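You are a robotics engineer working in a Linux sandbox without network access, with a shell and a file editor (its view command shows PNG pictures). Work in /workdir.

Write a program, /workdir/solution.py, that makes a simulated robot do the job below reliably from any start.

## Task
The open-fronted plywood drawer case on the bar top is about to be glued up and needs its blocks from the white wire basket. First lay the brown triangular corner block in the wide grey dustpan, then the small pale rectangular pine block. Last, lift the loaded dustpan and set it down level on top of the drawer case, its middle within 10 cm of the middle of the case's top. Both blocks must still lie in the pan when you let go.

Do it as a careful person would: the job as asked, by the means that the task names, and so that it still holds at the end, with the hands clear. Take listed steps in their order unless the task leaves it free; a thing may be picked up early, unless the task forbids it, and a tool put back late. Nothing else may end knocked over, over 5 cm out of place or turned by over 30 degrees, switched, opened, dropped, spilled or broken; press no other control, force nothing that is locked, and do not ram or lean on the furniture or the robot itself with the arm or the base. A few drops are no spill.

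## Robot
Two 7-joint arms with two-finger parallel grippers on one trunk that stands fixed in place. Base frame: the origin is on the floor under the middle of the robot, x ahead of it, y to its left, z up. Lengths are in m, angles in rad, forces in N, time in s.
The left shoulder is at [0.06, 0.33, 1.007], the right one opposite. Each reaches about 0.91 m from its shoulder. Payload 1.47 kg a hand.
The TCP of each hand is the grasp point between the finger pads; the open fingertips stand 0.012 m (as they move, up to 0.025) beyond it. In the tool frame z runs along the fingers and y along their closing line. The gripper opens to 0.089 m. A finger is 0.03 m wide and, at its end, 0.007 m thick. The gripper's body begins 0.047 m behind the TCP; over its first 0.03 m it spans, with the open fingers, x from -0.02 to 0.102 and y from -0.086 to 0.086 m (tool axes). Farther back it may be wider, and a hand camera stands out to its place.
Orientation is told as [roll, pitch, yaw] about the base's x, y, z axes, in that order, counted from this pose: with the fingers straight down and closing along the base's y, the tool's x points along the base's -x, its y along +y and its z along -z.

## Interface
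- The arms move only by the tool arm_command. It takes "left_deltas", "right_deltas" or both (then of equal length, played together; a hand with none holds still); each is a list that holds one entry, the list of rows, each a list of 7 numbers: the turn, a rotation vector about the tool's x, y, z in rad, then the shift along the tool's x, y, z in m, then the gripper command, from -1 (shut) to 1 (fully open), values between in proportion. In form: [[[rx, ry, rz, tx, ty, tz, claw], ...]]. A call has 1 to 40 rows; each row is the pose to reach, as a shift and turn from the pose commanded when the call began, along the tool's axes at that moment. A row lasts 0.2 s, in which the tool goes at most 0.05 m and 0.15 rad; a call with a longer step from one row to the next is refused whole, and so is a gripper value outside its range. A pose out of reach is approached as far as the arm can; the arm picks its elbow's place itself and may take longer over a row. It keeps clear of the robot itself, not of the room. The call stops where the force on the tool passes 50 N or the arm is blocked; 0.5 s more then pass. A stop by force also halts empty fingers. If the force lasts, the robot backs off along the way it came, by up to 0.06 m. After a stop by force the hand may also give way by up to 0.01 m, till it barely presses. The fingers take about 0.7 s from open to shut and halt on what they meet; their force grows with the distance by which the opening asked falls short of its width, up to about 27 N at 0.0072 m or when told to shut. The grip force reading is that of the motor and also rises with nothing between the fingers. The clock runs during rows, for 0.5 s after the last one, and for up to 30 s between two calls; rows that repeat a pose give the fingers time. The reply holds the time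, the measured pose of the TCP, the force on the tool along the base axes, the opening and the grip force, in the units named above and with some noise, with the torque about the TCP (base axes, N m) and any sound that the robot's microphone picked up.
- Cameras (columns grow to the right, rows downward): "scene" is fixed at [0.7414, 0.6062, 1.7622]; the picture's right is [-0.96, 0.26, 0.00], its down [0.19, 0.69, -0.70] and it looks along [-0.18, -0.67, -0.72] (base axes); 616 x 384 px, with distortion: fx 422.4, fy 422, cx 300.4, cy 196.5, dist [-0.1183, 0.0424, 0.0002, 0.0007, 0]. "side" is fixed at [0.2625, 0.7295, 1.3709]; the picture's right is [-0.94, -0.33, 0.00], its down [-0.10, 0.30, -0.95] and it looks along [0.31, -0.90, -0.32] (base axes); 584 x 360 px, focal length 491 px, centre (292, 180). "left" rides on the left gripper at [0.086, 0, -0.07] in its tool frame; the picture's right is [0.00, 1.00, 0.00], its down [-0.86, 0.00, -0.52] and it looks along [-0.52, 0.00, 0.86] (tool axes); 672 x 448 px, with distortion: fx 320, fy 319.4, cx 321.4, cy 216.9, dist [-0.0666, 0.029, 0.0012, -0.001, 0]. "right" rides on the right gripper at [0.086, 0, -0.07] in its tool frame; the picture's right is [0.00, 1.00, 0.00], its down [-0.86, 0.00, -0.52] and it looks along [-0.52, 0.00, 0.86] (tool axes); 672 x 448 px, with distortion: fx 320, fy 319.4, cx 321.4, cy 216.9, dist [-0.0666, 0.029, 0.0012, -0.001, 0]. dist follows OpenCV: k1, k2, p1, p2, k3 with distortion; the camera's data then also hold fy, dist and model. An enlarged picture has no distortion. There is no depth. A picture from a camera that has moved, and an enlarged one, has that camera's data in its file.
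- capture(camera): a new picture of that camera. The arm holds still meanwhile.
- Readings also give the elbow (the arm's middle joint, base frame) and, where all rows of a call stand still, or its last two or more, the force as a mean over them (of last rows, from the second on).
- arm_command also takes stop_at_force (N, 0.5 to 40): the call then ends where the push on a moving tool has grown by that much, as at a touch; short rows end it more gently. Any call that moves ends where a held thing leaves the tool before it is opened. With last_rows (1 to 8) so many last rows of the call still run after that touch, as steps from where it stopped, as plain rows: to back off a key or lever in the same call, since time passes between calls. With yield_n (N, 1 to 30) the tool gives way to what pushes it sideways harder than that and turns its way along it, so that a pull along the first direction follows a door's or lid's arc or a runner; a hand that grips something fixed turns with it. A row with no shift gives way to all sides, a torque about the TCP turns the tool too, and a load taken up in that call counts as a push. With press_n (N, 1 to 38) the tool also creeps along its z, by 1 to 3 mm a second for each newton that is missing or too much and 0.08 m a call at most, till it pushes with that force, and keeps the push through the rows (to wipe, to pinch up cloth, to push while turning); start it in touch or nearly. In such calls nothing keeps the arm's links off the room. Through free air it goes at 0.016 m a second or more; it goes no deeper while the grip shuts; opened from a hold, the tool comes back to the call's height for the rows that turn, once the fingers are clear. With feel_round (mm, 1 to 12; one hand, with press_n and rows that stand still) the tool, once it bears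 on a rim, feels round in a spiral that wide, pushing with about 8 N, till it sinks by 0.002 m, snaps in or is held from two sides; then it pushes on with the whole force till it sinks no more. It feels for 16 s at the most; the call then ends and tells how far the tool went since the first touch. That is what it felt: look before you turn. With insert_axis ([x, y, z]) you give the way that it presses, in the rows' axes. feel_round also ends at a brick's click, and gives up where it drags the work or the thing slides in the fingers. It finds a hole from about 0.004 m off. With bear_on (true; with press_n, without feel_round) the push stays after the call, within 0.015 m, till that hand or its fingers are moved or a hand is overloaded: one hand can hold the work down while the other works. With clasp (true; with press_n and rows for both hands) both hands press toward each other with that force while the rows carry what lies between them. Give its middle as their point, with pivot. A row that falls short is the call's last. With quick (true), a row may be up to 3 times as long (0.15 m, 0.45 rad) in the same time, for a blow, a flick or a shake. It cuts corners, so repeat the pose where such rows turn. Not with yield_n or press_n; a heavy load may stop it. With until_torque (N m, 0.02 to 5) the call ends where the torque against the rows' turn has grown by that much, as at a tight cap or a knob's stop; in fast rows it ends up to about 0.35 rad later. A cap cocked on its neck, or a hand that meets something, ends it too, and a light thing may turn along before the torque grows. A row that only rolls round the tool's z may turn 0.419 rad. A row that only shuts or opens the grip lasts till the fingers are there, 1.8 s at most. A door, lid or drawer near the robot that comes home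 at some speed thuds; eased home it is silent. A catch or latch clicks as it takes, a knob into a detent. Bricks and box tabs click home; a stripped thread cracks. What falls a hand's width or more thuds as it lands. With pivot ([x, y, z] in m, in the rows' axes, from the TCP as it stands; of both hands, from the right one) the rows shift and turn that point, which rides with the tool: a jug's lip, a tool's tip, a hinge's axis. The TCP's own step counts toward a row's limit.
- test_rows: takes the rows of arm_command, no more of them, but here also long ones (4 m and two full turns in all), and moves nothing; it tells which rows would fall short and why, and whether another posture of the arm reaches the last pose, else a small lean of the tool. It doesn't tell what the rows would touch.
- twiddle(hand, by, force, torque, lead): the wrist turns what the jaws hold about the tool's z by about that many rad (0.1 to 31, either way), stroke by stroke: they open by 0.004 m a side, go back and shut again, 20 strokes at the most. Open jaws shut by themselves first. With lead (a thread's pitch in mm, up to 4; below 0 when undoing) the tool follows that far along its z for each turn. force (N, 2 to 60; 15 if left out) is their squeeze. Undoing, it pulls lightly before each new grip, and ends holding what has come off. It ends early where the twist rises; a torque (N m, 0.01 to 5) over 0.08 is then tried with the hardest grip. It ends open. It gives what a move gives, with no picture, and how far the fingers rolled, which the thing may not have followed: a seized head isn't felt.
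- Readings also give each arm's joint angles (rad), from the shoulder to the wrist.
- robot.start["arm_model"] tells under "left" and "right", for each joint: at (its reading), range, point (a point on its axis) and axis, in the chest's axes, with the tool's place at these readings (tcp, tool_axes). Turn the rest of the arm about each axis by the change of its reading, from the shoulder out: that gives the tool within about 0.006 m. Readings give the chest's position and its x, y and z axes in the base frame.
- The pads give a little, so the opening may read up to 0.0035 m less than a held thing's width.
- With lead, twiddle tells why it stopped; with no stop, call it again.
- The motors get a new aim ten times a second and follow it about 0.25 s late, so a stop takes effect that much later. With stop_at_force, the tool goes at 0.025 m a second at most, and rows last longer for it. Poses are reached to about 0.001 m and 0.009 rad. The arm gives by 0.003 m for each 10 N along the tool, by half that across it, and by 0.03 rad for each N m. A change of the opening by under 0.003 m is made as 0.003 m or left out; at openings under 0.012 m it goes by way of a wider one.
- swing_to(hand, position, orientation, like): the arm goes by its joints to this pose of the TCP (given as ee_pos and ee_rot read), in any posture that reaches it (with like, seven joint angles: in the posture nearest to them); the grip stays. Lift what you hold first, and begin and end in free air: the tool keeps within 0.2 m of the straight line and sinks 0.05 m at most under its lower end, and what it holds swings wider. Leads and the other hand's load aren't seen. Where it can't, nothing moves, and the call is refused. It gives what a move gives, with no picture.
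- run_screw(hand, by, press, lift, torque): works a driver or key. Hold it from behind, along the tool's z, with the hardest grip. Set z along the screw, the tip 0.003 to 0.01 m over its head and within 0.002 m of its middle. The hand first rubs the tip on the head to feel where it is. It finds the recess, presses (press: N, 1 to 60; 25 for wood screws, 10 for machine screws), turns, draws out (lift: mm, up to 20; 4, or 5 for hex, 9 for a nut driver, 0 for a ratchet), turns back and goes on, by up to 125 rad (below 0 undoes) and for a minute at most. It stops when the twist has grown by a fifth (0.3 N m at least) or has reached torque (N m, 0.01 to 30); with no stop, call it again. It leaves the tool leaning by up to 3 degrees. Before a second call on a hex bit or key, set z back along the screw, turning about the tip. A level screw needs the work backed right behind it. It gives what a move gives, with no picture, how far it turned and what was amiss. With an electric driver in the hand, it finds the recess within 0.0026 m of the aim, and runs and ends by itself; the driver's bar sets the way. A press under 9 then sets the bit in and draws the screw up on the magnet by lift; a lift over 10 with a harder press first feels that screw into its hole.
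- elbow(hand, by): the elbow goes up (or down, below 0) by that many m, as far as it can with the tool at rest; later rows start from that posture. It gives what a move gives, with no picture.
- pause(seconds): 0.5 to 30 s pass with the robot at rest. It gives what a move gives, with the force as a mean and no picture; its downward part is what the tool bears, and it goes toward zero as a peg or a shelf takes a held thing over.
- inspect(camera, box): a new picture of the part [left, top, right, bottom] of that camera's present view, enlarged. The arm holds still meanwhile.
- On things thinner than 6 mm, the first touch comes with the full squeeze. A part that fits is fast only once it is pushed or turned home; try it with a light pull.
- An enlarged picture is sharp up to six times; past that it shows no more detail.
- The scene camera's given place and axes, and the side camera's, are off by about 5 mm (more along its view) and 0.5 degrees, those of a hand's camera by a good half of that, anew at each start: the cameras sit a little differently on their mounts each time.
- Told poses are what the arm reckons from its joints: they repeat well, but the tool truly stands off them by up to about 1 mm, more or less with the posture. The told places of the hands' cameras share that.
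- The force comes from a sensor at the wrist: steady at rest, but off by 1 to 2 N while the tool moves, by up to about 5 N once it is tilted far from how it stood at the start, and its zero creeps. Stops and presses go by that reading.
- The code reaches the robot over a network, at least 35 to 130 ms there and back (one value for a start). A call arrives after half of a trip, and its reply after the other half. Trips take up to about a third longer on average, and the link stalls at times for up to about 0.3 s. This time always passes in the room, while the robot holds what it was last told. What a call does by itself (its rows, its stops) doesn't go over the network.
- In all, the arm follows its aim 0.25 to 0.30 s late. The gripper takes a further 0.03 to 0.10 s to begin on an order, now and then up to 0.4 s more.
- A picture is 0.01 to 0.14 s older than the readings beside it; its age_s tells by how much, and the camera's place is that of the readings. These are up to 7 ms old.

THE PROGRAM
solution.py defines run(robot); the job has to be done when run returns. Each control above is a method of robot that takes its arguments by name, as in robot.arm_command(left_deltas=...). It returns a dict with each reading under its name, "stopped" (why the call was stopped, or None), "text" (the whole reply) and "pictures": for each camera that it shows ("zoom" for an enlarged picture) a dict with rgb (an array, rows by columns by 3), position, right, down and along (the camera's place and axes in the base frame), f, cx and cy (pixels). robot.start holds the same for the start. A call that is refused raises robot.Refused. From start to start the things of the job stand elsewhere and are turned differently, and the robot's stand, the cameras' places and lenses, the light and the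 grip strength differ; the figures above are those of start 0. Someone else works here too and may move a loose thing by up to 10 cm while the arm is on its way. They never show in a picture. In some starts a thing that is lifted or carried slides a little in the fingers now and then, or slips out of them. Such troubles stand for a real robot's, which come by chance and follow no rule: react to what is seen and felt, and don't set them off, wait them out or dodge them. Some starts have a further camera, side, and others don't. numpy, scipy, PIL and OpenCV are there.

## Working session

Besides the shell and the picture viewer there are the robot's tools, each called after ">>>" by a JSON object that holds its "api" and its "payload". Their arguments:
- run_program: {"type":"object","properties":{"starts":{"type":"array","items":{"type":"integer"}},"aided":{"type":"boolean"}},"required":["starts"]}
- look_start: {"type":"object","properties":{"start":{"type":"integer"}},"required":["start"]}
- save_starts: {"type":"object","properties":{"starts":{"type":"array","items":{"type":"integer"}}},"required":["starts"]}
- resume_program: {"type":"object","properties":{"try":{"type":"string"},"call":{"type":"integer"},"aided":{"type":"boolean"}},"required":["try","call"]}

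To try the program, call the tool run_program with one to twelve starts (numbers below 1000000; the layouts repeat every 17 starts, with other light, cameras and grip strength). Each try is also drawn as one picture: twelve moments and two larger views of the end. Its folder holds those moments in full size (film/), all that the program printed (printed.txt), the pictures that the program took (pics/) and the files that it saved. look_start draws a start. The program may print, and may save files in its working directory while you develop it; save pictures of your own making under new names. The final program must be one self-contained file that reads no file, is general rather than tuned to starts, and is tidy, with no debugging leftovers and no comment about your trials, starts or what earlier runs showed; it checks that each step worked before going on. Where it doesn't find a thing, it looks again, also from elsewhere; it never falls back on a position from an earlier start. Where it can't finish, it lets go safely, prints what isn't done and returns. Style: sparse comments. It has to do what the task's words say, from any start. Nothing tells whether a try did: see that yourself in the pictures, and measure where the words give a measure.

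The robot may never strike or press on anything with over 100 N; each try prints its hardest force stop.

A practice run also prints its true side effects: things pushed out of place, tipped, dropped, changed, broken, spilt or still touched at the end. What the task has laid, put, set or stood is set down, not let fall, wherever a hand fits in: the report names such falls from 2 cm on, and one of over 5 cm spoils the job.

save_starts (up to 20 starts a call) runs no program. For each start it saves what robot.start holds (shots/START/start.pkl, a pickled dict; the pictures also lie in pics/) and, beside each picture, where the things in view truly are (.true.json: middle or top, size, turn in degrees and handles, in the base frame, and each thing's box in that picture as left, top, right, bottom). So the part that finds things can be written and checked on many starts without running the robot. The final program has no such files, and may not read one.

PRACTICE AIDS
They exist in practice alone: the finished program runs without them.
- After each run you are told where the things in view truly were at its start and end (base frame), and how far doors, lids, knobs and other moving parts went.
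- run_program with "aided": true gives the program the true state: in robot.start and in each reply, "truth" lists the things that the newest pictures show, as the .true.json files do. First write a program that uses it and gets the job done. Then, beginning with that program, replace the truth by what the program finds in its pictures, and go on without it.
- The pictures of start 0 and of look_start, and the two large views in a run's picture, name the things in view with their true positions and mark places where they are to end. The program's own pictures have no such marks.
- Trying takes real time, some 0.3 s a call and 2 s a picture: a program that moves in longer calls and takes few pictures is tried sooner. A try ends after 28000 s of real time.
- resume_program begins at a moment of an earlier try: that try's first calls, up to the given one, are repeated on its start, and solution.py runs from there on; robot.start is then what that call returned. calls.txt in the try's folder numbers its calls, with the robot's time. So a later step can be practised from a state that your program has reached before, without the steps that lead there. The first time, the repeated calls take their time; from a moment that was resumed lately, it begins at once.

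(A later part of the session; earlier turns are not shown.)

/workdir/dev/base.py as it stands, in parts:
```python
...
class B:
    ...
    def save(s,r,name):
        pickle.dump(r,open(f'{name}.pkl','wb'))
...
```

```bash
cd /workdir; cat dev/lg.sh dev/q.sh dev/build.sh; ls runs/032_start84 runs/032_start84/film; dev/lg.sh 032_start84 100 140 200
```

```text
#!/bin/bash
# lg.sh run from to : compact log
awk -v a=$2 -v b=$3 '/^[0-9]+ /{n=$1} n>=a&&n<=b' /workdir/runs/$1/log.txt | sed -e 's/arm_command //; s/sfNone //; s/ q\[[^]]*\]//; s/  */ /g; s/, /,/g' | grep -v '^[0-9]* capture [a-z]*$' | cut -c1-${4:-170}
#!/bin/bash
# q.sh run [all] : events, and matches that are weak or off
for r in /workdir/runs/$1; do echo "== $(basename $r)"
python3 - $r/log.txt ${2:-few} <<'P'
import sys,re
S={'drawer case':.25,'basket':.45,'dustpan':.3,'corner block':.35,'pine block':.37}; n=0
for l in open(sys.argv[1]):
    l=l.rstrip()
    if l[:1].isdigit(): n=l.split()[0]
    m=re.match(r'  \? \d+ (\w+) (.*) v(\d) q(\S+) s(\S+)',l)
    if m:
        e=re.search(r'err (\S+),(\S+),(\S+) (\S+)deg',l); q=float(m[4]); sure=S[m[2]]
        off=e and (max(abs(float(e[i])) for i in (1,2,3))>6 or abs(float(e[4]))>3)
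        odd='TRUE' in l or 'st0 lean0' not in l
        weak=q<sure*1.15 and (m[1]=='find' or m[3]!='1' or 'block' in m[2])
        if sys.argv[2]=='all' or (off and q>sure) or odd or weak: print(n,l[:150].replace(' st0 lean0',''))
    elif l.startswith('###') or 'REFUSED' in l: print(n,re.sub(r' +',' ',l)[:150])
    elif l.startswith('  ? held') and 'sag 0.000' not in l: print(n,l[:150])
    elif 'thud' in l: print(n,'THUD')
P
done
#!/bin/bash
# usage: build.sh stub|dev|final
cd /workdir
join() { for f in "$@"; do cat $f; echo; echo; done; }
case $1 in
 stub) join src/a_geometry.py dev/stub.py src/c_arm.py src/d_plan.py src/e_job.py dev/logwrap.py > solution.py;;
 dev) join src/a_geometry.py src/b_*.py src/c_arm.py src/d_plan.py src/e_job.py dev/logwrap.py > solution.py;;
 drop) join src/a_geometry.py src/b_*.py src/c_arm.py src/d_plan.py src/e_job.py dev/dropwrap.py dev/logwrap.py > solution.py;;
 final) join src/a_geometry.py src/b_*.py src/c_arm.py src/d_plan.py src/e_job.py | sed -e :a -e '/^\n*$/{$d;N;ba' -e '}' > solution.py;;
esac
python3 -m py_compile solution.py && rm -rf __pycache__; wc -l solution.py
runs/032_start84:
calls.txt
f001.pkl
f002.pkl
f003.pkl
f004.pkl
f005.pkl
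f006.pkl
f007.pkl
f008.pkl
f009.pkl
f010.pkl
f011.pkl
f012.pkl
f013.pkl
f014.pkl
f015.pkl
f016.pkl
f017.pkl
f018.pkl
f019.pkl
f020.pkl
f021.pkl
f022.pkl
f023.pkl
f024.pkl
f025.pkl
f026.pkl
f027.pkl
f028.pkl
f029.pkl
f030.pkl
f031.pkl
f032.pkl
f033.pkl
f034.pkl
f035.pkl
f036.pkl
f037.pkl
f038.pkl
f039.pkl
f040.pkl
f041.pkl
f042.pkl
f043.pkl
f044.pkl
f045.pkl
f046.pkl
f047.pkl
f048.pkl
f049.pkl
f050.pkl
f051.pkl
f052.pkl
f053.pkl
f054.pkl
f055.pkl
f056.pkl
f057.pkl
f058.pkl
f059.pkl
f060.pkl
f061.pkl
f062.pkl
f063.pkl
f064.pkl
f065.pkl
f066.pkl
f067.pkl
f068.pkl
f069.pkl
f070.pkl
f071.pkl
f072.pkl
f073.pkl
f074.pkl
f075.pkl
f076.pkl
f077.pkl
f078.pkl
f079.pkl
f080.pkl
f081.pkl
f082.pkl
f083.pkl
f084.pkl
f085.pkl
f086.pkl
f087.pkl
f088.pkl
f089.pkl
f090.pkl
f091.pkl
f092.pkl
f093.pkl
f094.pkl
f095.pkl
f096.pkl
f097.pkl
f098.pkl
f099.pkl
f100.pkl
f101.pkl
f102.pkl
f103.pkl
f104.pkl
f105.pkl
f106.pkl
f107.pkl
f108.pkl
f109.pkl
f110.pkl
f111.pkl
f112.pkl
f113.pkl
f114.pkl
f115.pkl
f116.pkl
f117.pkl
f118.pkl
f119.pkl
f120.pkl
f121.pkl
f122.pkl
f123.pkl
f124.pkl
f125.pkl
f126.pkl
f127.pkl
f128.pkl
f129.pkl
f130.pkl
f131.pkl
f132.pkl
f133.pkl
f134.pkl
f135.pkl
f136.pkl
f137.pkl
f138.pkl
f139.pkl
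f140.pkl
f141.pkl
f142.pkl
f143.pkl
f144.pkl
f145.pkl
f146.pkl
f147.pkl
f148.pkl
f149.pkl
f150.pkl
f151.pkl
f152.pkl
f153.pkl
f154.pkl
f155.pkl
f156.pkl
f157.pkl
f158.pkl
f159.pkl
f160.pkl
f161.pkl
f162.pkl
f163.pkl
f164.pkl
f165.pkl
f166.pkl
f167.pkl
f168.pkl
f169.pkl
f170.pkl
f171.pkl
f172.pkl
f173.pkl
f174.pkl
f175.pkl
f176.pkl
f177.pkl
f178.pkl
f179.pkl
f180.pkl
f181.pkl
f182.pkl
f183.pkl
f184.pkl
f185.pkl
f186.pkl
f187.pkl
f188.pkl
f189.pkl
f190.pkl
f191.pkl
f192.pkl
f193.pkl
f194.pkl
f195.pkl
f196.pkl
f197.pkl
f198.pkl
f199.pkl
f200.pkl
f201.pkl
f202.pkl
f203.pkl
f204.pkl
f205.pkl
f206.pkl
f207.pkl
f208.pkl
f209.pkl
f210.pkl
f211.pkl
f212.pkl
f213.pkl
f214.pkl
f215.pkl
f216.pkl
f217.pkl
f218.pkl
f219.pkl
f220.pkl
f221.pkl
f222.pkl
f223.pkl
f224.pkl
f225.pkl
f226.pkl
f227.pkl
f228.pkl
f229.pkl
f230.pkl
f231.pkl
f232.pkl
f233.pkl
f234.pkl
f235.pkl
f236.pkl
f237.pkl
f238.pkl
f239.pkl
f240.pkl
f241.pkl
f242.pkl
f243.pkl
f244.pkl
f245.pkl
f246.pkl
f247.pkl
f248.pkl
f249.pkl
f250.pkl
f251.pkl
f252.pkl
f253.pkl
f254.pkl
f255.pkl
f256.pkl
f257.pkl
f258.pkl
f259.pkl
f260.pkl
f261.pkl
f262.pkl
f263.pkl
f264.pkl
f265.pkl
f266.pkl
f267.pkl
f268.pkl
f269.pkl
f270.pkl
f271.pkl
f272.pkl
f273.pkl
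f274.pkl
f275.pkl
f276.pkl
f277.pkl
f278.pkl
f279.pkl
f280.pkl
f281.pkl
f282.pkl
f283.pkl
f284.pkl
f285.pkl
f286.pkl
f287.pkl
f288.pkl
f289.pkl
f290.pkl
f291.pkl
f292.pkl
f293.pkl
f294.pkl
f295.pkl
f296.pkl
f297.pkl
f298.pkl
film
film.png
log.txt
pics
printed.txt
solution.py
w003_left.pkl
w004_right.pkl
w007_left.pkl
w008_right.pkl
w012_right.pkl
w014_right.pkl
w020_right.pkl
w021_left.pkl
w022_scene.pkl
w031_left.pkl
w032_right.pkl
w035_left.pkl
w036_right.pkl
w040_left.pkl
w042_left.pkl
w053_left.pkl
w054_right.pkl
w057_left.pkl
w058_right.pkl
w062_left.pkl
w064_left.pkl
w075_left.pkl
w076_right.pkl
w079_left.pkl
w080_right.pkl
w084_left.pkl
w086_left.pkl
w095_left.pkl
w096_right.pkl
w098_left.pkl
w099_right.pkl
w108_left.pkl
w109_right.pkl
w112_left.pkl
w113_right.pkl
w117_left.pkl
w119_left.pkl
w125_left.pkl
w126_right.pkl
w127_scene.pkl
w129_left.pkl
w130_right.pkl
w138_left.pkl
w139_right.pkl
w142_left.pkl
w143_right.pkl
w146_left.pkl
w147_right.pkl
w150_left.pkl
w151_right.pkl
w154_left.pkl
w155_right.pkl
w158_left.pkl
w159_right.pkl
w162_left.pkl
w163_right.pkl
w166_left.pkl
w167_right.pkl
w170_left.pkl
w171_right.pkl
w174_left.pkl
w175_right.pkl
w178_left.pkl
w179_right.pkl
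w182_left.pkl
w183_right.pkl
w186_left.pkl
w187_right.pkl
w190_left.pkl
w191_right.pkl
w194_left.pkl
w195_right.pkl
w198_left.pkl
w199_right.pkl
w202_left.pkl
w203_right.pkl
w206_left.pkl
w207_right.pkl
w210_left.pkl
w211_right.pkl
w214_left.pkl
w215_right.pkl
w218_left.pkl
w219_right.pkl
w222_left.pkl
w223_right.pkl
w226_left.pkl
w227_right.pkl
w230_left.pkl
w231_right.pkl
w234_left.pkl
w235_right.pkl
w238_left.pkl
w239_right.pkl
w242_left.pkl
w243_right.pkl
w246_left.pkl
w247_right.pkl
w250_left.pkl
w251_right.pkl
w254_left.pkl
w255_right.pkl
w258_left.pkl
w259_right.pkl
w262_left.pkl
w263_right.pkl
w266_left.pkl
w267_right.pkl
w270_left.pkl
w271_right.pkl
w274_left.pkl
w275_right.pkl
w278_left.pkl
w279_right.pkl
w282_left.pkl
w283_right.pkl
w286_left.pkl
w287_right.pkl
w290_left.pkl
w291_right.pkl
w294_left.pkl
w295_right.pkl
w298_left.pkl
w299_right.pkl
w302_left.pkl
w303_right.pkl
w306_left.pkl
w307_right.pkl
w310_left.pkl
w311_right.pkl
w314_left.pkl
w315_right.pkl
w318_left.pkl
w319_right.pkl
w322_left.pkl
w323_right.pkl
w326_left.pkl
w327_right.pkl
w330_left.pkl
w331_right.pkl
w334_left.pkl
w335_right.pkl
w338_left.pkl
w339_right.pkl
w342_left.pkl
w343_right.pkl
w346_left.pkl
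w347_right.pkl
w350_left.pkl
w351_right.pkl
w354_left.pkl
w355_right.pkl
w358_left.pkl
w359_right.pkl
w362_left.pkl
w363_right.pkl
w366_left.pkl
w367_right.pkl
w370_left.pkl
w371_right.pkl
w374_left.pkl
w375_right.pkl
w378_left.pkl
w379_right.pkl
w382_left.pkl
w383_right.pkl
w386_left.pkl
w387_right.pkl
w390_left.pkl
w391_right.pkl
w394_left.pkl
w395_right.pkl
w398_left.pkl
w399_right.pkl
w402_left.pkl
w403_right.pkl
w406_left.pkl
w407_right.pkl
w410_left.pkl
w411_right.pkl
w414_left.pkl
w415_right.pkl
w418_left.pkl
w419_right.pkl
w422_left.pkl
w423_right.pkl
w426_left.pkl
w427_right.pkl
w430_left.pkl
w431_right.pkl
w434_left.pkl
w435_right.pkl
w438_left.pkl
w439_right.pkl
w442_left.pkl
w443_right.pkl
w446_left.pkl
w447_right.pkl
w450_left.pkl
w451_right.pkl
w454_left.pkl
w455_right.pkl
w458_left.pkl
w459_right.pkl
w462_left.pkl
w463_right.pkl
w466_left.pkl
w467_right.pkl
w470_left.pkl
w471_right.pkl
w474_left.pkl
w475_right.pkl
w478_left.pkl
w479_right.pkl
w482_left.pkl
w483_right.pkl
w486_left.pkl
w487_right.pkl
w490_left.pkl
w491_right.pkl
w494_left.pkl
w495_right.pkl
w498_left.pkl
w499_right.pkl
w502_left.pkl
w503_right.pkl
w506_left.pkl
w507_right.pkl
w510_left.pkl
w511_right.pkl
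w514_left.pkl
w515_right.pkl
w518_left.pkl
w519_right.pkl
w522_left.pkl
w523_right.pkl
w526_left.pkl
w527_right.pkl
w530_left.pkl
w531_right.pkl
w534_left.pkl
w535_right.pkl
w538_left.pkl
w539_right.pkl
w542_left.pkl
w543_right.pkl
w546_left.pkl
w547_right.pkl
w550_left.pkl
w551_right.pkl
w554_left.pkl
w555_right.pkl
w558_left.pkl
w559_right.pkl
w562_left.pkl
w563_right.pkl
w566_left.pkl
w567_right.pkl
w570_left.pkl
w571_right.pkl
w574_left.pkl
w575_right.pkl
w578_left.pkl
w579_right.pkl
w582_left.pkl
w583_right.pkl
w586_left.pkl
w587_right.pkl
w590_left.pkl
w591_right.pkl
w594_left.pkl
w595_right.pkl
w598_left.pkl
w599_right.pkl
w602_left.pkl
w603_right.pkl
w606_left.pkl
w607_right.pkl
w610_left.pkl
w611_right.pkl
w614_left.pkl
w615_right.pkl
w618_left.pkl
w619_right.pkl
w622_left.pkl
w623_right.pkl
w626_left.pkl
w627_right.pkl
w630_left.pkl
w631_right.pkl
w634_left.pkl
w635_right.pkl
w638_left.pkl
w639_right.pkl
w642_left.pkl
w643_right.pkl
w646_left.pkl
w647_right.pkl
w650_left.pkl
w651_right.pkl
w654_left.pkl
w655_right.pkl
w658_left.pkl
w659_right.pkl
w662_left.pkl
w663_right.pkl
w666_left.pkl
w667_right.pkl
w670_left.pkl
w671_right.pkl
w674_left.pkl
w675_right.pkl
w678_left.pkl
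w679_right.pkl
w682_left.pkl
w683_right.pkl
w686_left.pkl
w687_right.pkl
w690_left.pkl
w691_right.pkl
w694_left.pkl
w695_right.pkl
w698_left.pkl
w699_right.pkl
w702_left.pkl
w703_right.pkl
w706_left.pkl
w707_right.pkl
w710_left.pkl
w711_right.pkl
w714_left.pkl
w715_right.pkl
w718_left.pkl
w719_right.pkl
w722_left.pkl
w723_right.pkl
w726_left.pkl
w727_right.pkl
w730_left.pkl
w731_right.pkl
w734_left.pkl
w735_right.pkl
w738_left.pkl
w739_right.pkl
w742_left.pkl
w743_right.pkl
w746_left.pkl
w747_right.pkl
w750_left.pkl
w751_right.pkl
w754_left.pkl
w755_right.pkl
w758_left.pkl
w759_right.pkl
w762_left.pkl
w763_right.pkl
w766_left.pkl
w767_right.pkl
w770_left.pkl
w771_right.pkl
w774_left.pkl
w775_right.pkl
w778_left.pkl
w779_right.pkl
w782_left.pkl
w783_right.pkl
w786_left.pkl
w787_right.pkl
w790_left.pkl
w791_right.pkl
w794_left.pkl
w795_right.pkl
w798_left.pkl
w799_right.pkl
w802_left.pkl
w803_right.pkl
w806_left.pkl
w807_right.pkl
w810_left.pkl
w811_right.pkl
w814_left.pkl
w815_right.pkl
w818_left.pkl
w819_right.pkl
w822_left.pkl
w823_right.pkl
w826_left.pkl
w827_right.pkl
w830_left.pkl
w831_right.pkl
w834_left.pkl
w835_right.pkl
w838_left.pkl
w839_right.pkl
w842_left.pkl
w843_right.pkl
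w846_left.pkl
w847_right.pkl
w850_left.pkl
w851_right.pkl
w854_left.pkl
w855_right.pkl
w858_left.pkl
w859_right.pkl
w862_left.pkl
w863_right.pkl
w866_left.pkl
w867_right.pkl
w870_left.pkl
w871_right.pkl
w874_left.pkl
w875_right.pkl
w878_left.pkl
w879_right.pkl
w882_left.pkl
w883_right.pkl
w886_left.pkl
w887_right.pkl
w890_left.pkl
w891_right.pkl
w894_left.pkl
w895_right.pkl
w898_left.pkl
w899_right.pkl
w902_left.pkl
w903_right.pkl
w906_left.pkl
w907_right.pkl
w910_left.pkl
w911_right.pkl
w914_left.pkl
w915_right.pkl
w918_left.pkl
w919_right.pkl
w922_left.pkl
w923_right.pkl
w926_left.pkl
w927_right.pkl
w930_left.pkl
w931_right.pkl
w934_left.pkl
w935_right.pkl
w938_left.pkl
w939_right.pkl
w942_left.pkl
w943_right.pkl
w946_left.pkl
w947_right.pkl
w950_left.pkl
w951_right.pkl
w954_left.pkl
w955_right.pkl
w958_left.pkl
w959_right.pkl
w962_left.pkl
w963_right.pkl
w966_left.pkl
w967_right.pkl
w970_left.pkl
w971_right.pkl
w974_left.pkl
w975_right.pkl

runs/032_start84/film:
00_0s.png
01_61s.png
02_113s.png
03_219s.png
04_378s.png
05_615s.png
06_888s.png
07_1126s.png
08_1478s.png
09_2105s.png
10_2615s.png
11_3117s.png
100 left n1 t174.5 p[0.5402,-0.0574,0.9853] r[ 0. -0. 95.] e1.23 gap0.0348 F[0.4,0.2,-0.1] T[-0.01,0.07,0.0] 
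101 left n15 sf3 t177.6 p[0.5397,-0.0577,0.9296] r[ 0. 0. 95.] e1.23 gap0.0348 F[0.1,0.1,0.1] T[-0.04,0.0,0.01] stopped in row 13 (left hand): the force on the tool changed by as much as was asked; th
 ~ pine block [0.543,-0.082,0.912] yaw -85.0 tilt 0 z [0.902,0.922]
102 left n1 t178.6 p[0.5395,-0.0576,0.9296] r[ 0. 0. 95.] e1.23 gap0.0569 F[0.2,0.2,0.0] T[-0.01,0.04,0.0] 
 ~ pine block [0.542,-0.083,0.911] yaw -85.0 tilt 8 z [0.899,0.923]
103 left n7 t180.6 p[0.5394,-0.0576,0.99] r[-0. 0. 95.] e1.23 gap0.0569 F[0.0,0.2,-0.2] T[-0.01,0.01,0.01] 
104 left n5 t182.2 p[0.5394,-0.0574,1.1693] r[-10. 10. 94.] e1.26 gap0.0569 F[0.5,0.3,-0.3] T[-0.04,0.06,-0.01] 
105 swing_to left n0 t185.0 p[0.4505,0.259,1.4099] r[ 0. 57. -180.] e1.27 gap0.0569 F[0.2,0.1,0.1] T[0.03,0.06,-0.02] 
106 left n1 t186.8 p[0.4499,0.2605,1.4101] r[ 0. 57. -180.] e1.27 gap0.0888 F[0.2,0.0,-0.1] T[0.03,0.02,0.0] 
107 swing_to right n0 t189.5 p[0.4497,-0.2602,1.41] r[ 0. 57. -180.] e1.27 gap0.0888 F[0.4,0.2,0.2] T[-0.01,0.06,-0.03] 
110 left n4 t191.1 p[0.4299,0.2591,1.3599] r[ -0. 32. 180.] e1.29 gap0.0888 F[0.2,0.0,0.2] T[0.02,0.06,0.0] 
111 right n4 t192.4 p[0.4292,-0.2593,1.3611] r[ -0. 32. 180.] e1.29 gap0.0888 F[-0.3,-0.2,0.1] T[0.03,-0.02,0.01] 
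 ? 33 find drawer case v4 q0.46 s3.52 at [0.824,-0.16,0.965] yaw93 st0 lean0 err +3,+3,-0 +0.3deg 0.3s
 ? 34 find basket v4 q0.88 s2.57 at [0.49,0.261,0.972] yaw1 st0 lean0 err +3,+2,+0 +0.6deg 0.3s
 ? 35 find dustpan v4 q0.43 s2.98 at [0.488,-0.127,0.918] yaw5 st0 lean0 err +3,+3,+0 -0.1deg 2.4s
 ? 36 find corner block v4 q0.56 s3.54 at [0.477,-0.13,0.917] yaw177 st0 lean0 err +5,+1,-0 +0.9deg 0.2s
 ? 37 find pine block v4 q0.63 s3.28 at [0.544,-0.08,0.907] yaw-85 st0 lean0 TRUE [0.542,-0.083,0.911] tilt 8 0.3s
### carry dustpan left cost 2.55 grip [-0.068 0. 0.04 ] [ 0. 45. 0.] open 0.040 goal [ 0.775 -0.134 1.035] -17 () {'onto_case': True}
114 swing_to right n0 t198.7 p[0.4199,-0.5602,1.3797] r[ 0. 57. -146.] e1.30 gap0.0888 F[0.4,0.1,0.1] T[0.0,0.03,0.02] 
115 swing_to left n0 t201.7 p[0.3162,-0.1413,1.1697] r[ -0. 45. -175.] e1.30 gap0.0888 F[0.4,0.2,0.0] T[0.01,0.07,-0.02] 
116 left n2 t203.5 p[0.3158,-0.1428,1.0955] r[ 0. 45. -175.] e1.30 gap0.0404 F[0.0,0.1,0.0] T[0.01,0.01,-0.01] 
 ? 38 find_near dustpan v1 q0.45 s0.88 at [0.486,-0.128,0.918] yaw5 st0 lean0 err +1,+2,+0 -0.3deg 0.2s
118 left n24 sf5 t209.2 p[0.3134,-0.143,0.977] r[ 0. 45. -175.] e1.29 gap0.0404 F[0.4,0.1,0.2] T[0.01,0.08,-0.02] 
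 ? 39 find_near dustpan v1 q0.33 s0.39 at [0.484,-0.128,0.918] yaw6 st0 lean0 err -2,+2,+0 +0.7deg 0.2s
120 left n1 t210.2 p[0.3134,-0.1429,0.9772] r[ 0. 45. -175.] e1.29 gap0.0404 F[0.5,0.2,0.0] T[0.0,0.07,-0.02] 
121 left n13 sf5 t213.4 p[0.3569,-0.1385,0.935] r[ 0. 45. -175.] e1.28 gap0.0404 F[-0.2,0.3,-0.1] T[-0.01,0.04,-0.01] 
 ~ corner block [0.461,-0.147,0.918] yaw 176.0 tilt 0 z [0.898,0.937]
 ~ dustpan [0.429,-0.135,0.927] yaw 5.0 tilt 0 z [0.895,0.959]
 ~ pine block [0.548,-0.082,0.911] yaw -85.0 tilt 7 z [0.899,0.923]
122 left n1 t214.4 p[0.3563,-0.1394,0.9356] r[ 0. 45. -175.] e1.28 gap0.0221 F[0.4,0.3,0.7] T[-0.01,0.13,-0.13] 
 ~ corner block [0.461,-0.145,0.918] yaw 175.0 tilt 0 z [0.898,0.937]
123 left n6 t216.2 p[0.3562,-0.1387,0.9608] r[ -0. 45. -175.] e1.29 gap0.0221 F[0.1,0.4,-3.7] T[-0.07,0.44,-0.02] 
 ~ corner block [0.46,-0.145,0.94] yaw 175.0 tilt 2 z [0.919,0.961]
 ~ dustpan [0.43,-0.133,0.95] yaw 5.0 tilt 2 z [0.912,0.988]
 ~ pine block [0.55,-0.082,0.93] yaw -86.0 tilt 6 z [0.919,0.941]
124 left n10 t218.8 p[0.3565,-0.1393,1.1491] r[ -0. 45. -175.] e1.30 gap0.0221 F[0.5,0.1,-3.6] T[-0.05,0.53,0.01] 
 ~ corner block [0.46,-0.145,1.123] yaw 175.0 tilt 4 z [1.1,1.146]
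 ~ dustpan [0.429,-0.134,1.134] yaw 5.0 tilt 4 z [1.09,1.178]
 ~ pine block [0.55,-0.084,1.11] yaw -86.0 tilt 4 z [1.099,1.12]
 ? held sag 0.000 at [0.487,-0.128,1.133] yaw5 st0 lean0 TRUE [0.429,-0.134,1.134] tilt 4
128 left n19 t224.4 p[0.7098,-0.114,1.1502] r[ 1. 45. 164.] e1.21 gap0.0221 F[0.7,0.2,-3.4] T[0.13,0.52,-0.05] 
 ~ corner block [0.804,-0.157,1.125] yaw 154.0 tilt 4 z [1.102,1.148]
 ~ dustpan [0.78,-0.136,1.136] yaw -17.0 tilt 4 z [1.092,1.181]
 ~ pine block [0.912,-0.139,1.112] yaw -124.0 tilt 1 z [1.102,1.122]
 ? 40 find_near drawer case v1 q-0.00 s0.03 at [0.826,-0.16,0.965] yaw92 st0 lean0 err +5,+3,-0 -1.4deg 0.1s
 ~ pine block [0.918,-0.141,1.111] yaw -124.0 tilt 14 z [1.093,1.129]
 ? 41 find_near drawer case v2 q0.55 s1.08 at [0.827,-0.157,0.965] yaw93 st0 lean0 err +6,+6,-0 +0.4deg 0.1s
131 left n19 sf6 t229.0 p[0.7105,-0.1151,1.0773] r[ 0. 46. 163.] e1.21 gap0.0221 F[0.2,0.3,0.6] T[-0.05,0.03,-0.08] stopped in row 18 (left hand): the force on the tool changed by as much as was asked
 ~ corner block [0.806,-0.158,1.058] yaw 154.0 tilt 1 z [1.039,1.078]
 ~ dustpan [0.781,-0.137,1.067] yaw -17.0 tilt 0 z [1.034,1.101]
 ~ pine block [1.031,-0.211,0.904] yaw -90.0 tilt 0 z [0.895,0.914]
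132 left n1 t230.8 p[0.7101,-0.1135,1.0763] r[ 0. 45. 163.] e1.21 gap0.0404 F[0.3,0.1,0.2] T[0.03,0.06,-0.02] 
133 left n7 t232.8 p[0.6692,-0.1017,1.1179] r[ 0. 45. 163.] e1.25 gap0.0404 F[0.1,0.3,0.2] T[0.01,0.05,-0.03] 
134 left n2 t234.0 p[0.6691,-0.1022,1.1884] r[ 0. 45. 163.] e1.24 gap0.0404 F[0.2,0.6,0.2] T[-0.02,0.06,-0.07] 
135 swing_to left n0 t236.8 p[0.451,0.2595,1.4095] r[ 0. 57. -180.] e1.27 gap0.0404 F[0.5,-0.3,0.1] T[0.05,0.07,0.03] 
136 left n1 t238.8 p[0.4501,0.2599,1.4099] r[ 0. 58. -180.] e1.27 gap0.0888 F[0.4,-0.4,0.1] T[0.06,0.06,0.05] 
137 swing_to right n0 t241.4 p[0.4494,-0.2601,1.4102] r[ 0. 57. -180.] e1.27 gap0.0888 F[0.6,0.4,0.5] T[-0.03,0.11,-0.06] 
140 left n4 t243.2 p[0.43,0.2602,1.3608] r[ 0. 31. -180.] e1.29 gap0.0888 F[0.2,0.2,-0.1] T[0.0,0.04,-0.01] 
```

```bash
cd /workdir; ls runs/032_start84/pics | head -60; dev/lg.sh 032_start84 60 100 200; cat runs/032_start84/printed.txt | head
```

```text
000_left.json
000_left.png
000_right.json
000_right.png
000_scene.json
000_scene.png
000_side.json
000_side.png
004_left.json
004_left.png
005_right.json
005_right.png
008_left.json
008_left.png
009_right.json
009_right.png
014_right.json
014_right.png
017_right.json
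017_right.png
024_right.json
024_right.png
025_left.json
025_left.png
026_scene.json
026_scene.png
038_left.json
038_left.png
039_right.json
039_right.png
043_left.json
043_left.png
044_right.json
044_right.png
049_left.json
049_left.png
052_left.json
052_left.png
066_left.json
066_left.png
067_right.json
067_right.png
070_left.json
070_left.png
071_right.json
071_right.png
076_left.json
076_left.png
079_left.json
079_left.png
093_left.json
093_left.png
094_right.json
094_right.png
097_left.json
097_left.png
098_right.json
098_right.png
1002_left.json
1002_left.png
60 swing_to left n0 t106.3 p[0.4688,0.1847,1.1815] r[ -0. 5. -154.] e1.30 gap0.0888 F[0.0,0.0,-0.2] T[0.01,0.01,0.0] 
61 left n2 t107.3 p[0.469,0.1856,1.1133] r[ 0. 5. -154.] e1.31 gap0.0888 F[-0.4,0.4,0.3] T[-0.04,-0.05,0.0] 
 ? 20 find_near corner block v1 q0.68 s0.97 at [0.474,0.173,0.92] yaw-109 st0 lean0 err +0,+2,+0 -0.6deg 0.1s
63 left n26 sf5 t113.2 p[0.4688,0.1835,0.9828] r[ 0. 5. -153.] e1.30 gap0.0888 F[0.0,0.0,0.2] T[0.01,0.0,0.0] 
 ? 21 find_near corner block v1 q0.68 s0.94 at [0.474,0.173,0.92] yaw-109 st0 lean0 err +0,+2,+0 -0.8deg 0.1s
65 left n1 t114.2 p[0.4689,0.1835,0.9832] r[ 0. 5. -154.] e1.30 gap0.0888 F[0.0,0.2,0.0] T[-0.01,0.01,0.0] 
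66 left n12 sf5 t117.2 p[0.4687,0.1836,0.9242] r[ 0. 5. -154.] e1.30 gap0.0888 F[0.0,0.1,0.0] T[0.01,0.01,0.01] 
67 left n1 t119.2 p[0.4686,0.1836,0.9243] r[ 0. 5. -154.] e1.30 gap0.0708 F[-0.2,0.4,0.2] T[-0.02,-0.01,0.01] 
68 left n3 t120.4 p[0.4683,0.1834,0.9441] r[ 0. 5. -154.] e1.30 gap0.0708 F[0.0,0.4,-1.1] T[-0.04,0.03,-0.01] 
 ~ corner block [0.483,0.151,0.94] yaw -108.0 tilt 0 z [0.921,0.959]
69 left n7 t122.4 p[0.4677,0.184,1.1114] r[ -0. 5. -154.] e1.30 gap0.0708 F[-0.1,0.1,-1.0] T[0.0,0.0,0.0] 
 ~ corner block [0.482,0.151,1.107] yaw -108.0 tilt 0 z [1.088,1.126]
70 left n2 t123.4 p[0.4678,0.184,1.181] r[ 0. 5. -154.] e1.30 gap0.0708 F[0.3,0.1,-1.2] T[0.02,0.04,0.0] 
 ~ corner block [0.481,0.151,1.173] yaw -109.0 tilt 0 z [1.153,1.193]
71 left n15 t127.3 p[0.4875,-0.1509,1.1704] r[ -2. 19. 125.] e1.26 gap0.0 F[0.4,0.4,-0.1] T[-0.03,0.07,-0.02] stopped in row 15 (left hand): the held thing left the tool; the commanded pose is now the
 ~ corner block [0.454,-0.147,0.918] yaw 176.0 tilt 0 z [0.898,0.937]
### Setback: the corner block slipped out of the fingers.
72 swing_to left n0 t129.2 p[0.4499,0.1407,1.4102] r[ -0. 57. 180.] e1.29 gap0.0 F[-0.1,0.1,-0.3] T[0.03,-0.02,-0.01] 
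73 left n1 t130.8 p[0.4499,0.1402,1.4098] r[ 0. 57. 180.] e1.29 gap0.0888 F[-0.2,0.1,0.0] T[0.02,0.0,-0.01] 
74 swing_to right n0 t134.5 p[0.4502,-0.1396,1.4097] r[ 0. 57. -180.] e1.29 gap0.0888 F[0.7,0.1,1.3] T[-0.01,0.19,-0.05] 
77 right n4 t136.1 p[0.429,-0.1406,1.3608] r[ -0. 32. -180.] e1.30 gap0.0888 F[0.3,0.2,0.7] T[-0.03,0.08,-0.02] 
78 left n4 t137.7 p[0.4305,0.1392,1.3599] r[ 0. 32. -180.] e1.30 gap0.0888 F[0.1,0.3,-0.3] T[-0.01,0.0,-0.03] 
 ? 22 find drawer case v4 q0.46 s3.71 at [0.824,-0.16,0.965] yaw93 st0 lean0 err +3,+3,-0 +0.4deg 0.3s
 ? 23 find basket v4 q0.88 s2.72 at [0.49,0.261,0.972] yaw1 st0 lean0 err +3,+2,+0 +0.6deg 0.3s
 ? 24 find dustpan v4 q0.57 s3.15 at [0.489,-0.127,0.918] yaw5 st0 lean0 err +3,+4,-0 -0.0deg 0.5s
 ? 25 find corner block v4 q0.62 s3.01 at [0.477,-0.13,0.917] yaw176 st0 lean0 err +5,+1,-0 +0.3deg 2.7s
 ? 26 find pine block v4 q0.66 s3.57 at [0.487,0.331,0.91] yaw0 st0 lean0 err +2,+2,+0 +0.1deg 0.3s
### load pine block left cost 9.37 grip [-0.025 0. 0.027] [ 0. -0. 0.] open 0.057 goal [ 0.542 -0.082 0.898] -85 () {}
81 swing_to right n0 t144.9 p[0.4202,-0.5601,1.3798] r[ -0. 57. -146.] e1.30 gap0.0888 F[0.2,0.3,-0.2] T[-0.01,0.0,-0.05] 
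82 swing_to left n0 t146.7 p[0.462,0.3312,1.1821] r[ 0. -0. 180.] e1.30 gap0.0888 F[0.1,0.5,0.3] T[-0.06,0.02,0.0] 
83 left n2 t147.8 p[0.4626,0.3308,1.1118] r[ 0. -0. 180.] e1.30 gap0.0569 F[0.1,-0.1,0.3] T[0.04,0.02,0.0] 
 ? 27 find_near pine block v1 q0.67 s1.03 at [0.486,0.329,0.91] yaw0 st0 lean0 err +1,+0,+0 +0.3deg 0.1s
85 left n25 sf5 t153.5 p[0.4619,0.3295,0.9878] r[ 0. 0. -180.] e1.30 gap0.0569 F[0.0,0.3,-0.1] T[-0.03,0.01,0.0] 
 ? 28 find_near pine block v1 q0.65 s0.97 at [0.486,0.329,0.91] yaw1 st0 lean0 err +1,-0,+0 +0.6deg 0.1s
87 left n1 t154.5 p[0.4604,0.3281,0.9891] r[ 0. -0. -180.] e1.30 gap0.0569 F[0.0,0.1,0.0] T[0.0,0.0,-0.01] 
88 left n13 sf5 t157.7 p[0.4605,0.3289,0.9279] r[ 0. -0. -180.] e1.31 gap0.0569 F[0.1,0.0,0.0] T[0.01,0.02,0.0] 
89 left n1 t158.8 p[0.4603,0.3288,0.928] r[ 0. 0. -180.] e1.31 gap0.0352 F[0.1,0.3,0.2] T[-0.02,0.02,-0.01] 
90 left n3 t159.9 p[0.4602,0.3289,0.9486] r[ 0. 0. -180.] e1.30 gap0.0352 F[0.2,0.1,-0.3] T[0.01,0.03,-0.01] 
 ~ pine block [0.485,0.329,0.931] yaw 1.0 tilt 0 z [0.921,0.941]
91 left n7 t162.0 p[0.4609,0.3281,1.1118] r[ 0. 0. -180.] e1.30 gap0.0348 F[0.3,0.2,-0.4] T[-0.01,0.06,0.01] 
 ~ pine block [0.486,0.328,1.094] yaw 1.0 tilt 0 z [1.084,1.104]
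92 left n2 t163.0 p[0.4605,0.328,1.1813] r[ 0. 0. -180.] e1.30 gap0.0348 F[0.3,0.2,-0.6] T[-0.02,0.05,0.0] 
 ~ pine block [0.485,0.328,1.164] yaw 1.0 tilt 0 z [1.154,1.174]
93 left n15 t166.6 p[0.5413,-0.0573,1.1692] r[-10. 10. 94.] e1.26 gap0.0348 F[0.6,0.0,-0.2] T[0.02,0.09,-0.02] 
 ~ pine block [0.547,-0.084,1.157] yaw -85.0 tilt 14 z [1.135,1.179]
94 left n3 t167.9 p[0.5407,-0.0562,1.0842] r[-2. 1. 95.] e1.23 gap0.0348 F[0.0,0.1,-1.0] T[0.0,0.01,0.0] 
 ~ pine block [0.544,-0.081,1.067] yaw -85.0 tilt 3 z [1.056,1.079]
 ? 29 find_near dustpan v1 q0.15 s0.48 at [0.456,-0.125,0.918] yaw180 st0 lean0 err -29,+5,+0 +174.9deg 0.2s
 ? 30 find_near dustpan v2 q0.45 s1.09 at [0.491,-0.128,0.918] yaw6 st0 lean0 err +5,+3,-0 +0.9deg 0.2s
97 left n20 sf5 t173.1 p[0.5404,-0.0574,0.9863] r[-0. 0. 95.] e1.23 gap0.0348 F[0.1,0.1,-0.2] T[-0.01,0.02,0.0] 
 ~ pine block [0.543,-0.082,0.969] yaw -85.0 tilt 0 z [0.959,0.979]
 ? 31 find_near dustpan v1 q0.22 s0.21 at [0.486,-0.135,0.918] yaw3 st0 lean0 err +0,-4,-0 -1.6deg 0.2s
 ? 32 find_near dustpan v2 q0.47 s0.88 at [0.487,-0.129,0.918] yaw5 st0 lean0 err +2,+1,-0 -0.1deg 0.2s
100 left n1 t174.5 p[0.5402,-0.0574,0.9853] r[ 0. -0. 95.] e1.23 gap0.0348 F[0.4,0.2,-0.1] T[-0.01,0.07,0.0] 
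[8] carry dustpan
[49] Setback: the corner block slipped out of the fingers.
[71] Setback: the corner block slipped out of the fingers.
[159] Setback: the pine block could not be found.
[183] Setback: the pine block could not be found.
[207] Setback: the pine block could not be found.
[231] Setback: the pine block could not be found.
[255] Setback: the pine block could not be found.
[279] Setback: the pine block could not be found.
[303] Setback: the pine block could not be found.
```

```bash
cd /workdir; ls runs/032_start84/pics | grep png | sort -n | sed -n 24,60p | tr '\n' ' '
```

```text
076_left.png 079_left.png 093_left.png 094_right.png 097_left.png 098_right.png 103_left.png 106_left.png 116_left.png 117_right.png 120_left.png 121_right.png 131_left.png 132_right.png 136_left.png 137_right.png 142_left.png 144_left.png 151_left.png 152_right.png 153_scene.png 155_left.png 156_right.png 165_left.png 166_right.png 170_left.png 171_right.png 175_left.png 176_right.png 179_left.png 180_right.png 184_left.png 185_right.png 188_left.png 189_right.png 193_left.png 194_right.png 
```

```bash
cd /workdir; python3 -c "
from PIL import Image
fs=['116_left','136_left','137_right','142_left','151_left','152_right']
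im=Image.new('RGB',(672*3,448*2))
for i,f in enumerate(fs): im.paste(Image.open(f'runs/032_start84/pics/{f}.png'),(672*(i%3),448*(i//3)))
im.save('dev/m1.png')"
```

```text
(no output)
```

View /workdir/dev/m1.png

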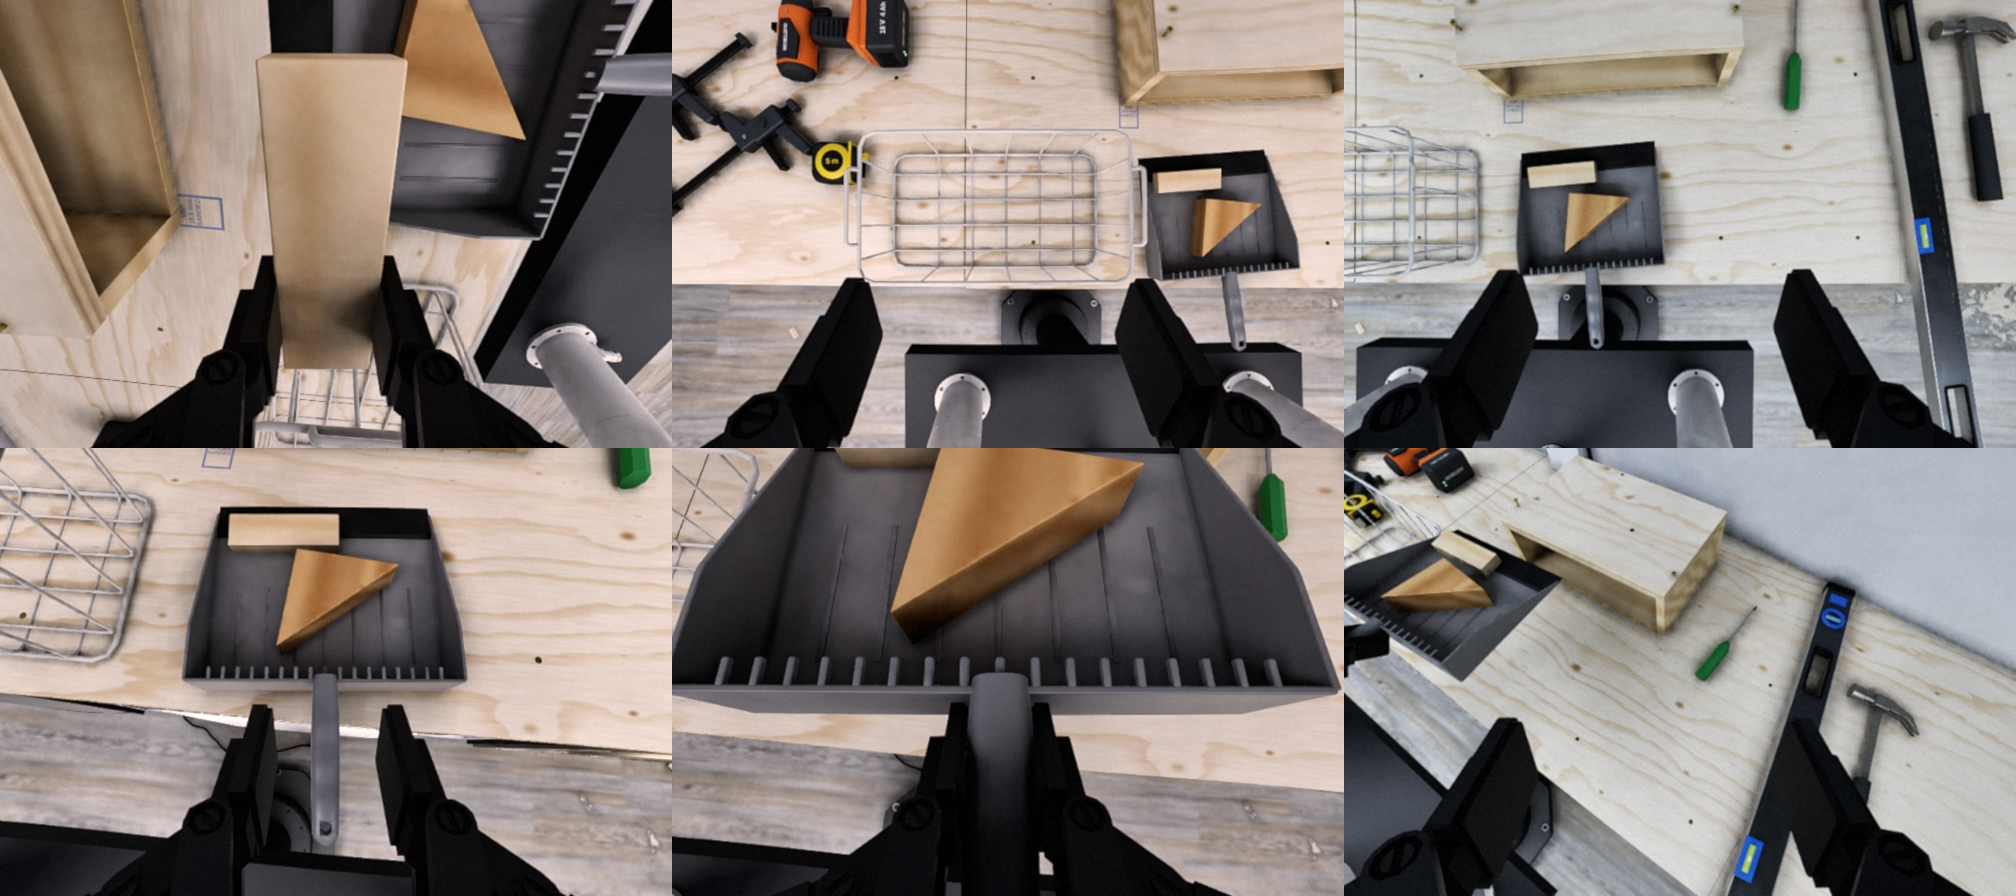

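```bash
cd /workdir; dev/q.sh '032_start8[36]'; tail -45 runs/032_start83/log.txt | sed -e 's/arm_command //; s/sfNone //; s/ q\[[^]]*\]//; s/  */ /g; s/, /,/g' | grep -v '^[0-9]* capture [a-z]*$' | cut -c1-170
```

```text
== 032_start83
8 ### carry dustpan right cost 4.54 grip [-0.041 0.032 0.033] [-90. 10. -0.] open 0.028 goal [ 0.44 -0.61 0.895] 22 () {'onto_case': False}
36 ### load corner block right cost 3.28 grip [-0.025 -0.025 0.024] [135. -10. 0.] open 0.089 goal [ 0.512 -0.656 0.898] -83 () {}
49 THUD
49 ### Setback: the corner block slipped out of the fingers.
58   ? 18 find corner block v4 q0.62 s2.70 at [0.406, -0.088, 0.925] yaw-82 st2 lean0 TRUE [0.406, -0.087, 0.901] tilt 90 1.4s
58 ### load corner block right cost 5.60 grip [-0.026 -0.026 0.019] [135. -0. -90.] open 0.060 goal [ 0.496 -0.607 0.898] 142 () {}
62   ? 20 find_near corner block v1 q0.69 s0.88 at [0.406, -0.091, 0.925] yaw-81 st2 lean0 TRUE [0.406, -0.087, 0.901] tilt 90 0.1s
64   ? 21 find_near corner block v1 q0.69 s0.78 at [0.406, -0.089, 0.925] yaw-81 st2 lean0 TRUE [0.406, -0.087, 0.901] tilt 90 0.1s
74 ### Setback: the corner block slipped out of the fingers.
84   ? 26 find corner block v4 q0.68 s1.91 at [0.48, -0.625, 0.922] yaw142 st2 lean0 TRUE [0.487, -0.623, 0.899] tilt 90 2.9s
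84 ### load pine block right cost 2.54 grip [-0.025 0. 0.027] [ 0. -0. 0.] open 0.057 goal [ 0.507 -0.538 0.898] -69 () {}
116   ? 36 find corner block v4 q0.68 s1.24 at [0.48, -0.624, 0.922] yaw143 st2 lean0 TRUE [0.487, -0.623, 0.899] tilt 90 0.2s
116 ### carry dustpan right cost 0.32 grip [-0.068 0. 0.04 ] [ 0. 45. 0.] open 0.040 goal [ 0.755 -0.334 1.035] -8 () {'onto_case': True}
146   ? 45 find corner block v4 q0.44 s1.63 at [0.791, -0.365, 1.062] yaw-72 st2 lean0 TRUE [0.794, -0.365, 1.04] tilt 90 8.7s
146 ### Done: both blocks lie in the pan, which stands on the middle of the case.
== 032_start86
8 ### carry dustpan right cost 4.54 grip [-0.041 -0.032 0.033] [90. 10. 0.] open 0.028 goal [ 0.44 -0.556 0.895] -80 () {'onto_case': False}
36 ### load corner block right cost 3.44 grip [-0.025 -0.025 0.024] [135. -10. 0.] open 0.089 goal [ 0.382 -0.62 0.898] 175 () {}
51   ? 15 find_near dustpan v1 q0.36 s0.42 at [0.467, -0.58, 0.918] yaw101 err +15,+39,+0 -179.2deg 0.2s
55   ? 18 find_near dustpan v2 q0.28 s0.39 at [0.455, -0.619, 0.918] yaw-82 err +3,-0,+0 -2.2deg 0.2s
69 ### load pine block right cost 2.51 grip [0. 0. 0.03] [ 0. 15. 0.] open 0.057 goal [ 0.51 -0.595 0.898] -50 () {}
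100 ### carry dustpan right cost 0.55 grip [-0.068 0. 0.04 ] [ 0. 45. 0.] open 0.040 goal [ 0.778 -0.452 1.035] -3 () {'onto_case': True}
107   ? 36 find_near dustpan v2 q0.33 s0.61 at [0.453, -0.622, 0.918] yaw-79 err +1,-3,-0 +0.8deg 0.2s
130 ### Done: both blocks lie in the pan, which stands on the middle of the case.
123 right n1 t216.1 p[0.3331,-0.6527,0.9773] r[ 0. 45. -158.] e1.30 gap0.0399 F[-0.2,-0.4,0.3] T[0.02,0.0,0.03] 
124 right n13 sf5 t219.3 p[0.3731,-0.6363,0.9352] r[ -0. 45. -158.] e1.30 gap0.0399 F[-0.4,-0.8,0.2] T[0.06,-0.03,0.06] 
125 right n1 t220.3 p[0.3729,-0.6362,0.935] r[ 1. 45. -158.] e1.30 gap0.0221 F[-0.6,-0.1,0.1] T[0.08,-0.01,0.1] 
126 right n6 t222.2 p[0.3734,-0.6369,0.9605] r[ 0. 45. -158.] e1.30 gap0.0221 F[-0.2,-0.7,-3.6] T[-0.09,0.39,0.04] 
 ~ corner block [0.487,-0.624,0.922] yaw -38.0 tilt 90 z [0.852,0.993]
 ~ dustpan [0.442,-0.61,0.951] yaw 22.0 tilt 1 z [0.916,0.986]
 ~ pine block [0.508,-0.539,0.931] yaw -69.0 tilt 1 z [0.922,0.941]
127 right n10 t224.8 p[0.3724,-0.6361,1.1494] r[ 0. 45. -158.] e1.30 gap0.0221 F[-0.2,-0.7,-4.1] T[-0.07,0.34,0.05] 
 ~ corner block [0.486,-0.623,1.112] yaw -38.0 tilt 90 z [1.041,1.183]
 ~ dustpan [0.441,-0.609,1.14] yaw 22.0 tilt 1 z [1.106,1.175]
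 ~ pine block [0.507,-0.538,1.121] yaw -69.0 tilt 0 z [1.111,1.131]
 ? held sag 0.000 at [0.494,-0.588,1.133] yaw22 st0 lean0 err -5,-2,+4 -0.2deg
131 right n24 t230.7 p[0.6869,-0.3234,1.1502] r[ -1. 45. 171.] e1.30 gap0.0221 F[1.1,-1.4,-3.9] T[0.21,0.49,0.14] 
 ~ corner block [0.792,-0.366,1.112] yaw -67.0 tilt 90 z [1.041,1.183]
 ~ dustpan [0.76,-0.334,1.141] yaw -8.0 tilt 1 z [1.105,1.177]
 ~ pine block [0.852,-0.299,1.122] yaw -98.0 tilt 1 z [1.112,1.132]
 ? 40 find_near drawer case v1 q-0.01 s0.08 at [0.792,-0.333,0.965] yaw84 st0 lean0 err -6,+7,-0 +2.1deg 0.1s
 ? 41 find_near drawer case v2 q0.41 s1.07 at [0.801,-0.342,0.965] yaw83 st0 lean0 err +3,-2,-0 +0.6deg 0.1s
134 right n19 sf6 t235.4 p[0.6881,-0.3226,1.0756] r[ 1. 46. 172.] e1.30 gap0.0221 F[1.0,-0.9,-1.9] T[0.12,0.1,0.09] stopped in row 18 (right hand): the force on the tool 
 ~ corner block [0.794,-0.365,1.04] yaw -67.0 tilt 90 z [0.969,1.111]
 ~ dustpan [0.761,-0.333,1.068] yaw -8.0 tilt 0 z [1.035,1.1]
 ~ pine block [0.853,-0.299,1.05] yaw -98.0 tilt 1 z [1.04,1.059]
135 right n1 t236.4 p[0.6879,-0.3235,1.0755] r[ 0. 45. 172.] e1.30 gap0.0403 F[0.8,-1.0,-0.4] T[0.09,0.04,0.1] 
136 right n7 t238.5 p[0.646,-0.3164,1.1183] r[ 0. 45. 172.] e1.30 gap0.0403 F[0.9,-1.0,-0.1] T[0.09,0.08,0.08] 
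137 right n2 t239.5 p[0.6461,-0.3167,1.1875] r[ 0. 45. 172.] e1.30 gap0.0403 F[1.3,-1.0,-0.5] T[0.07,0.07,0.08] 
138 swing_to right n0 t241.8 p[0.4505,-0.2603,1.4097] r[ -0. 58. -180.] e1.27 gap0.0403 F[0.6,-1.4,-0.3] T[0.11,0.01,0.17] 
139 right n1 t243.0 p[0.4501,-0.2598,1.4096] r[ 0. 58. -180.] e1.27 gap0.0888 F[0.6,-1.4,-0.2] T[0.1,0.02,0.19] 
140 swing_to left n0 t245.8 p[0.4501,0.2592,1.4099] r[ -0. 57. 180.] e1.27 gap0.0888 F[0.9,0.0,0.0] T[0.01,0.08,-0.01] 
143 right n4 t247.5 p[0.4293,-0.2601,1.3616] r[ 0. 32. -180.] e1.29 gap0.0888 F[-0.1,-0.3,0.0] T[0.03,-0.01,0.03] 
144 left n4 t249.1 p[0.4302,0.2594,1.3597] r[ 0. 32. 180.] e1.30 gap0.0888 F[0.7,0.2,0.4] T[-0.02,0.11,-0.03] 
 ? 42 find drawer case v4 q0.44 s2.99 at [0.795,-0.339,0.965] yaw82 st0 lean0 err -3,+1,-0 -0.4deg 0.3s
 ? 43 find basket v4 q0.66 s2.41 at [0.399,0.009,0.972] yaw-0 st0 lean0 err -1,-1,+0 -0.1deg 1.6s
 ? 44 find dustpan v4 q0.45 s1.53 at [0.82,-0.343,1.058] yaw-8 st0 lean0 err -3,-1,-0 -0.4deg 2.1s
 ? 45 find corner block v4 q0.44 s1.63 at [0.791,-0.365,1.062] yaw-72 st2 lean0 TRUE [0.794,-0.365,1.04] tilt 90 8.7s
 ? 46 find pine block v4 q0.54 s2.05 at [0.851,-0.299,1.047] yaw-95 st0 lean0 err -2,+0,-1 +2.9deg 6.4s
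### Done: both blocks lie in the pan,which stands on the middle of the case.
```

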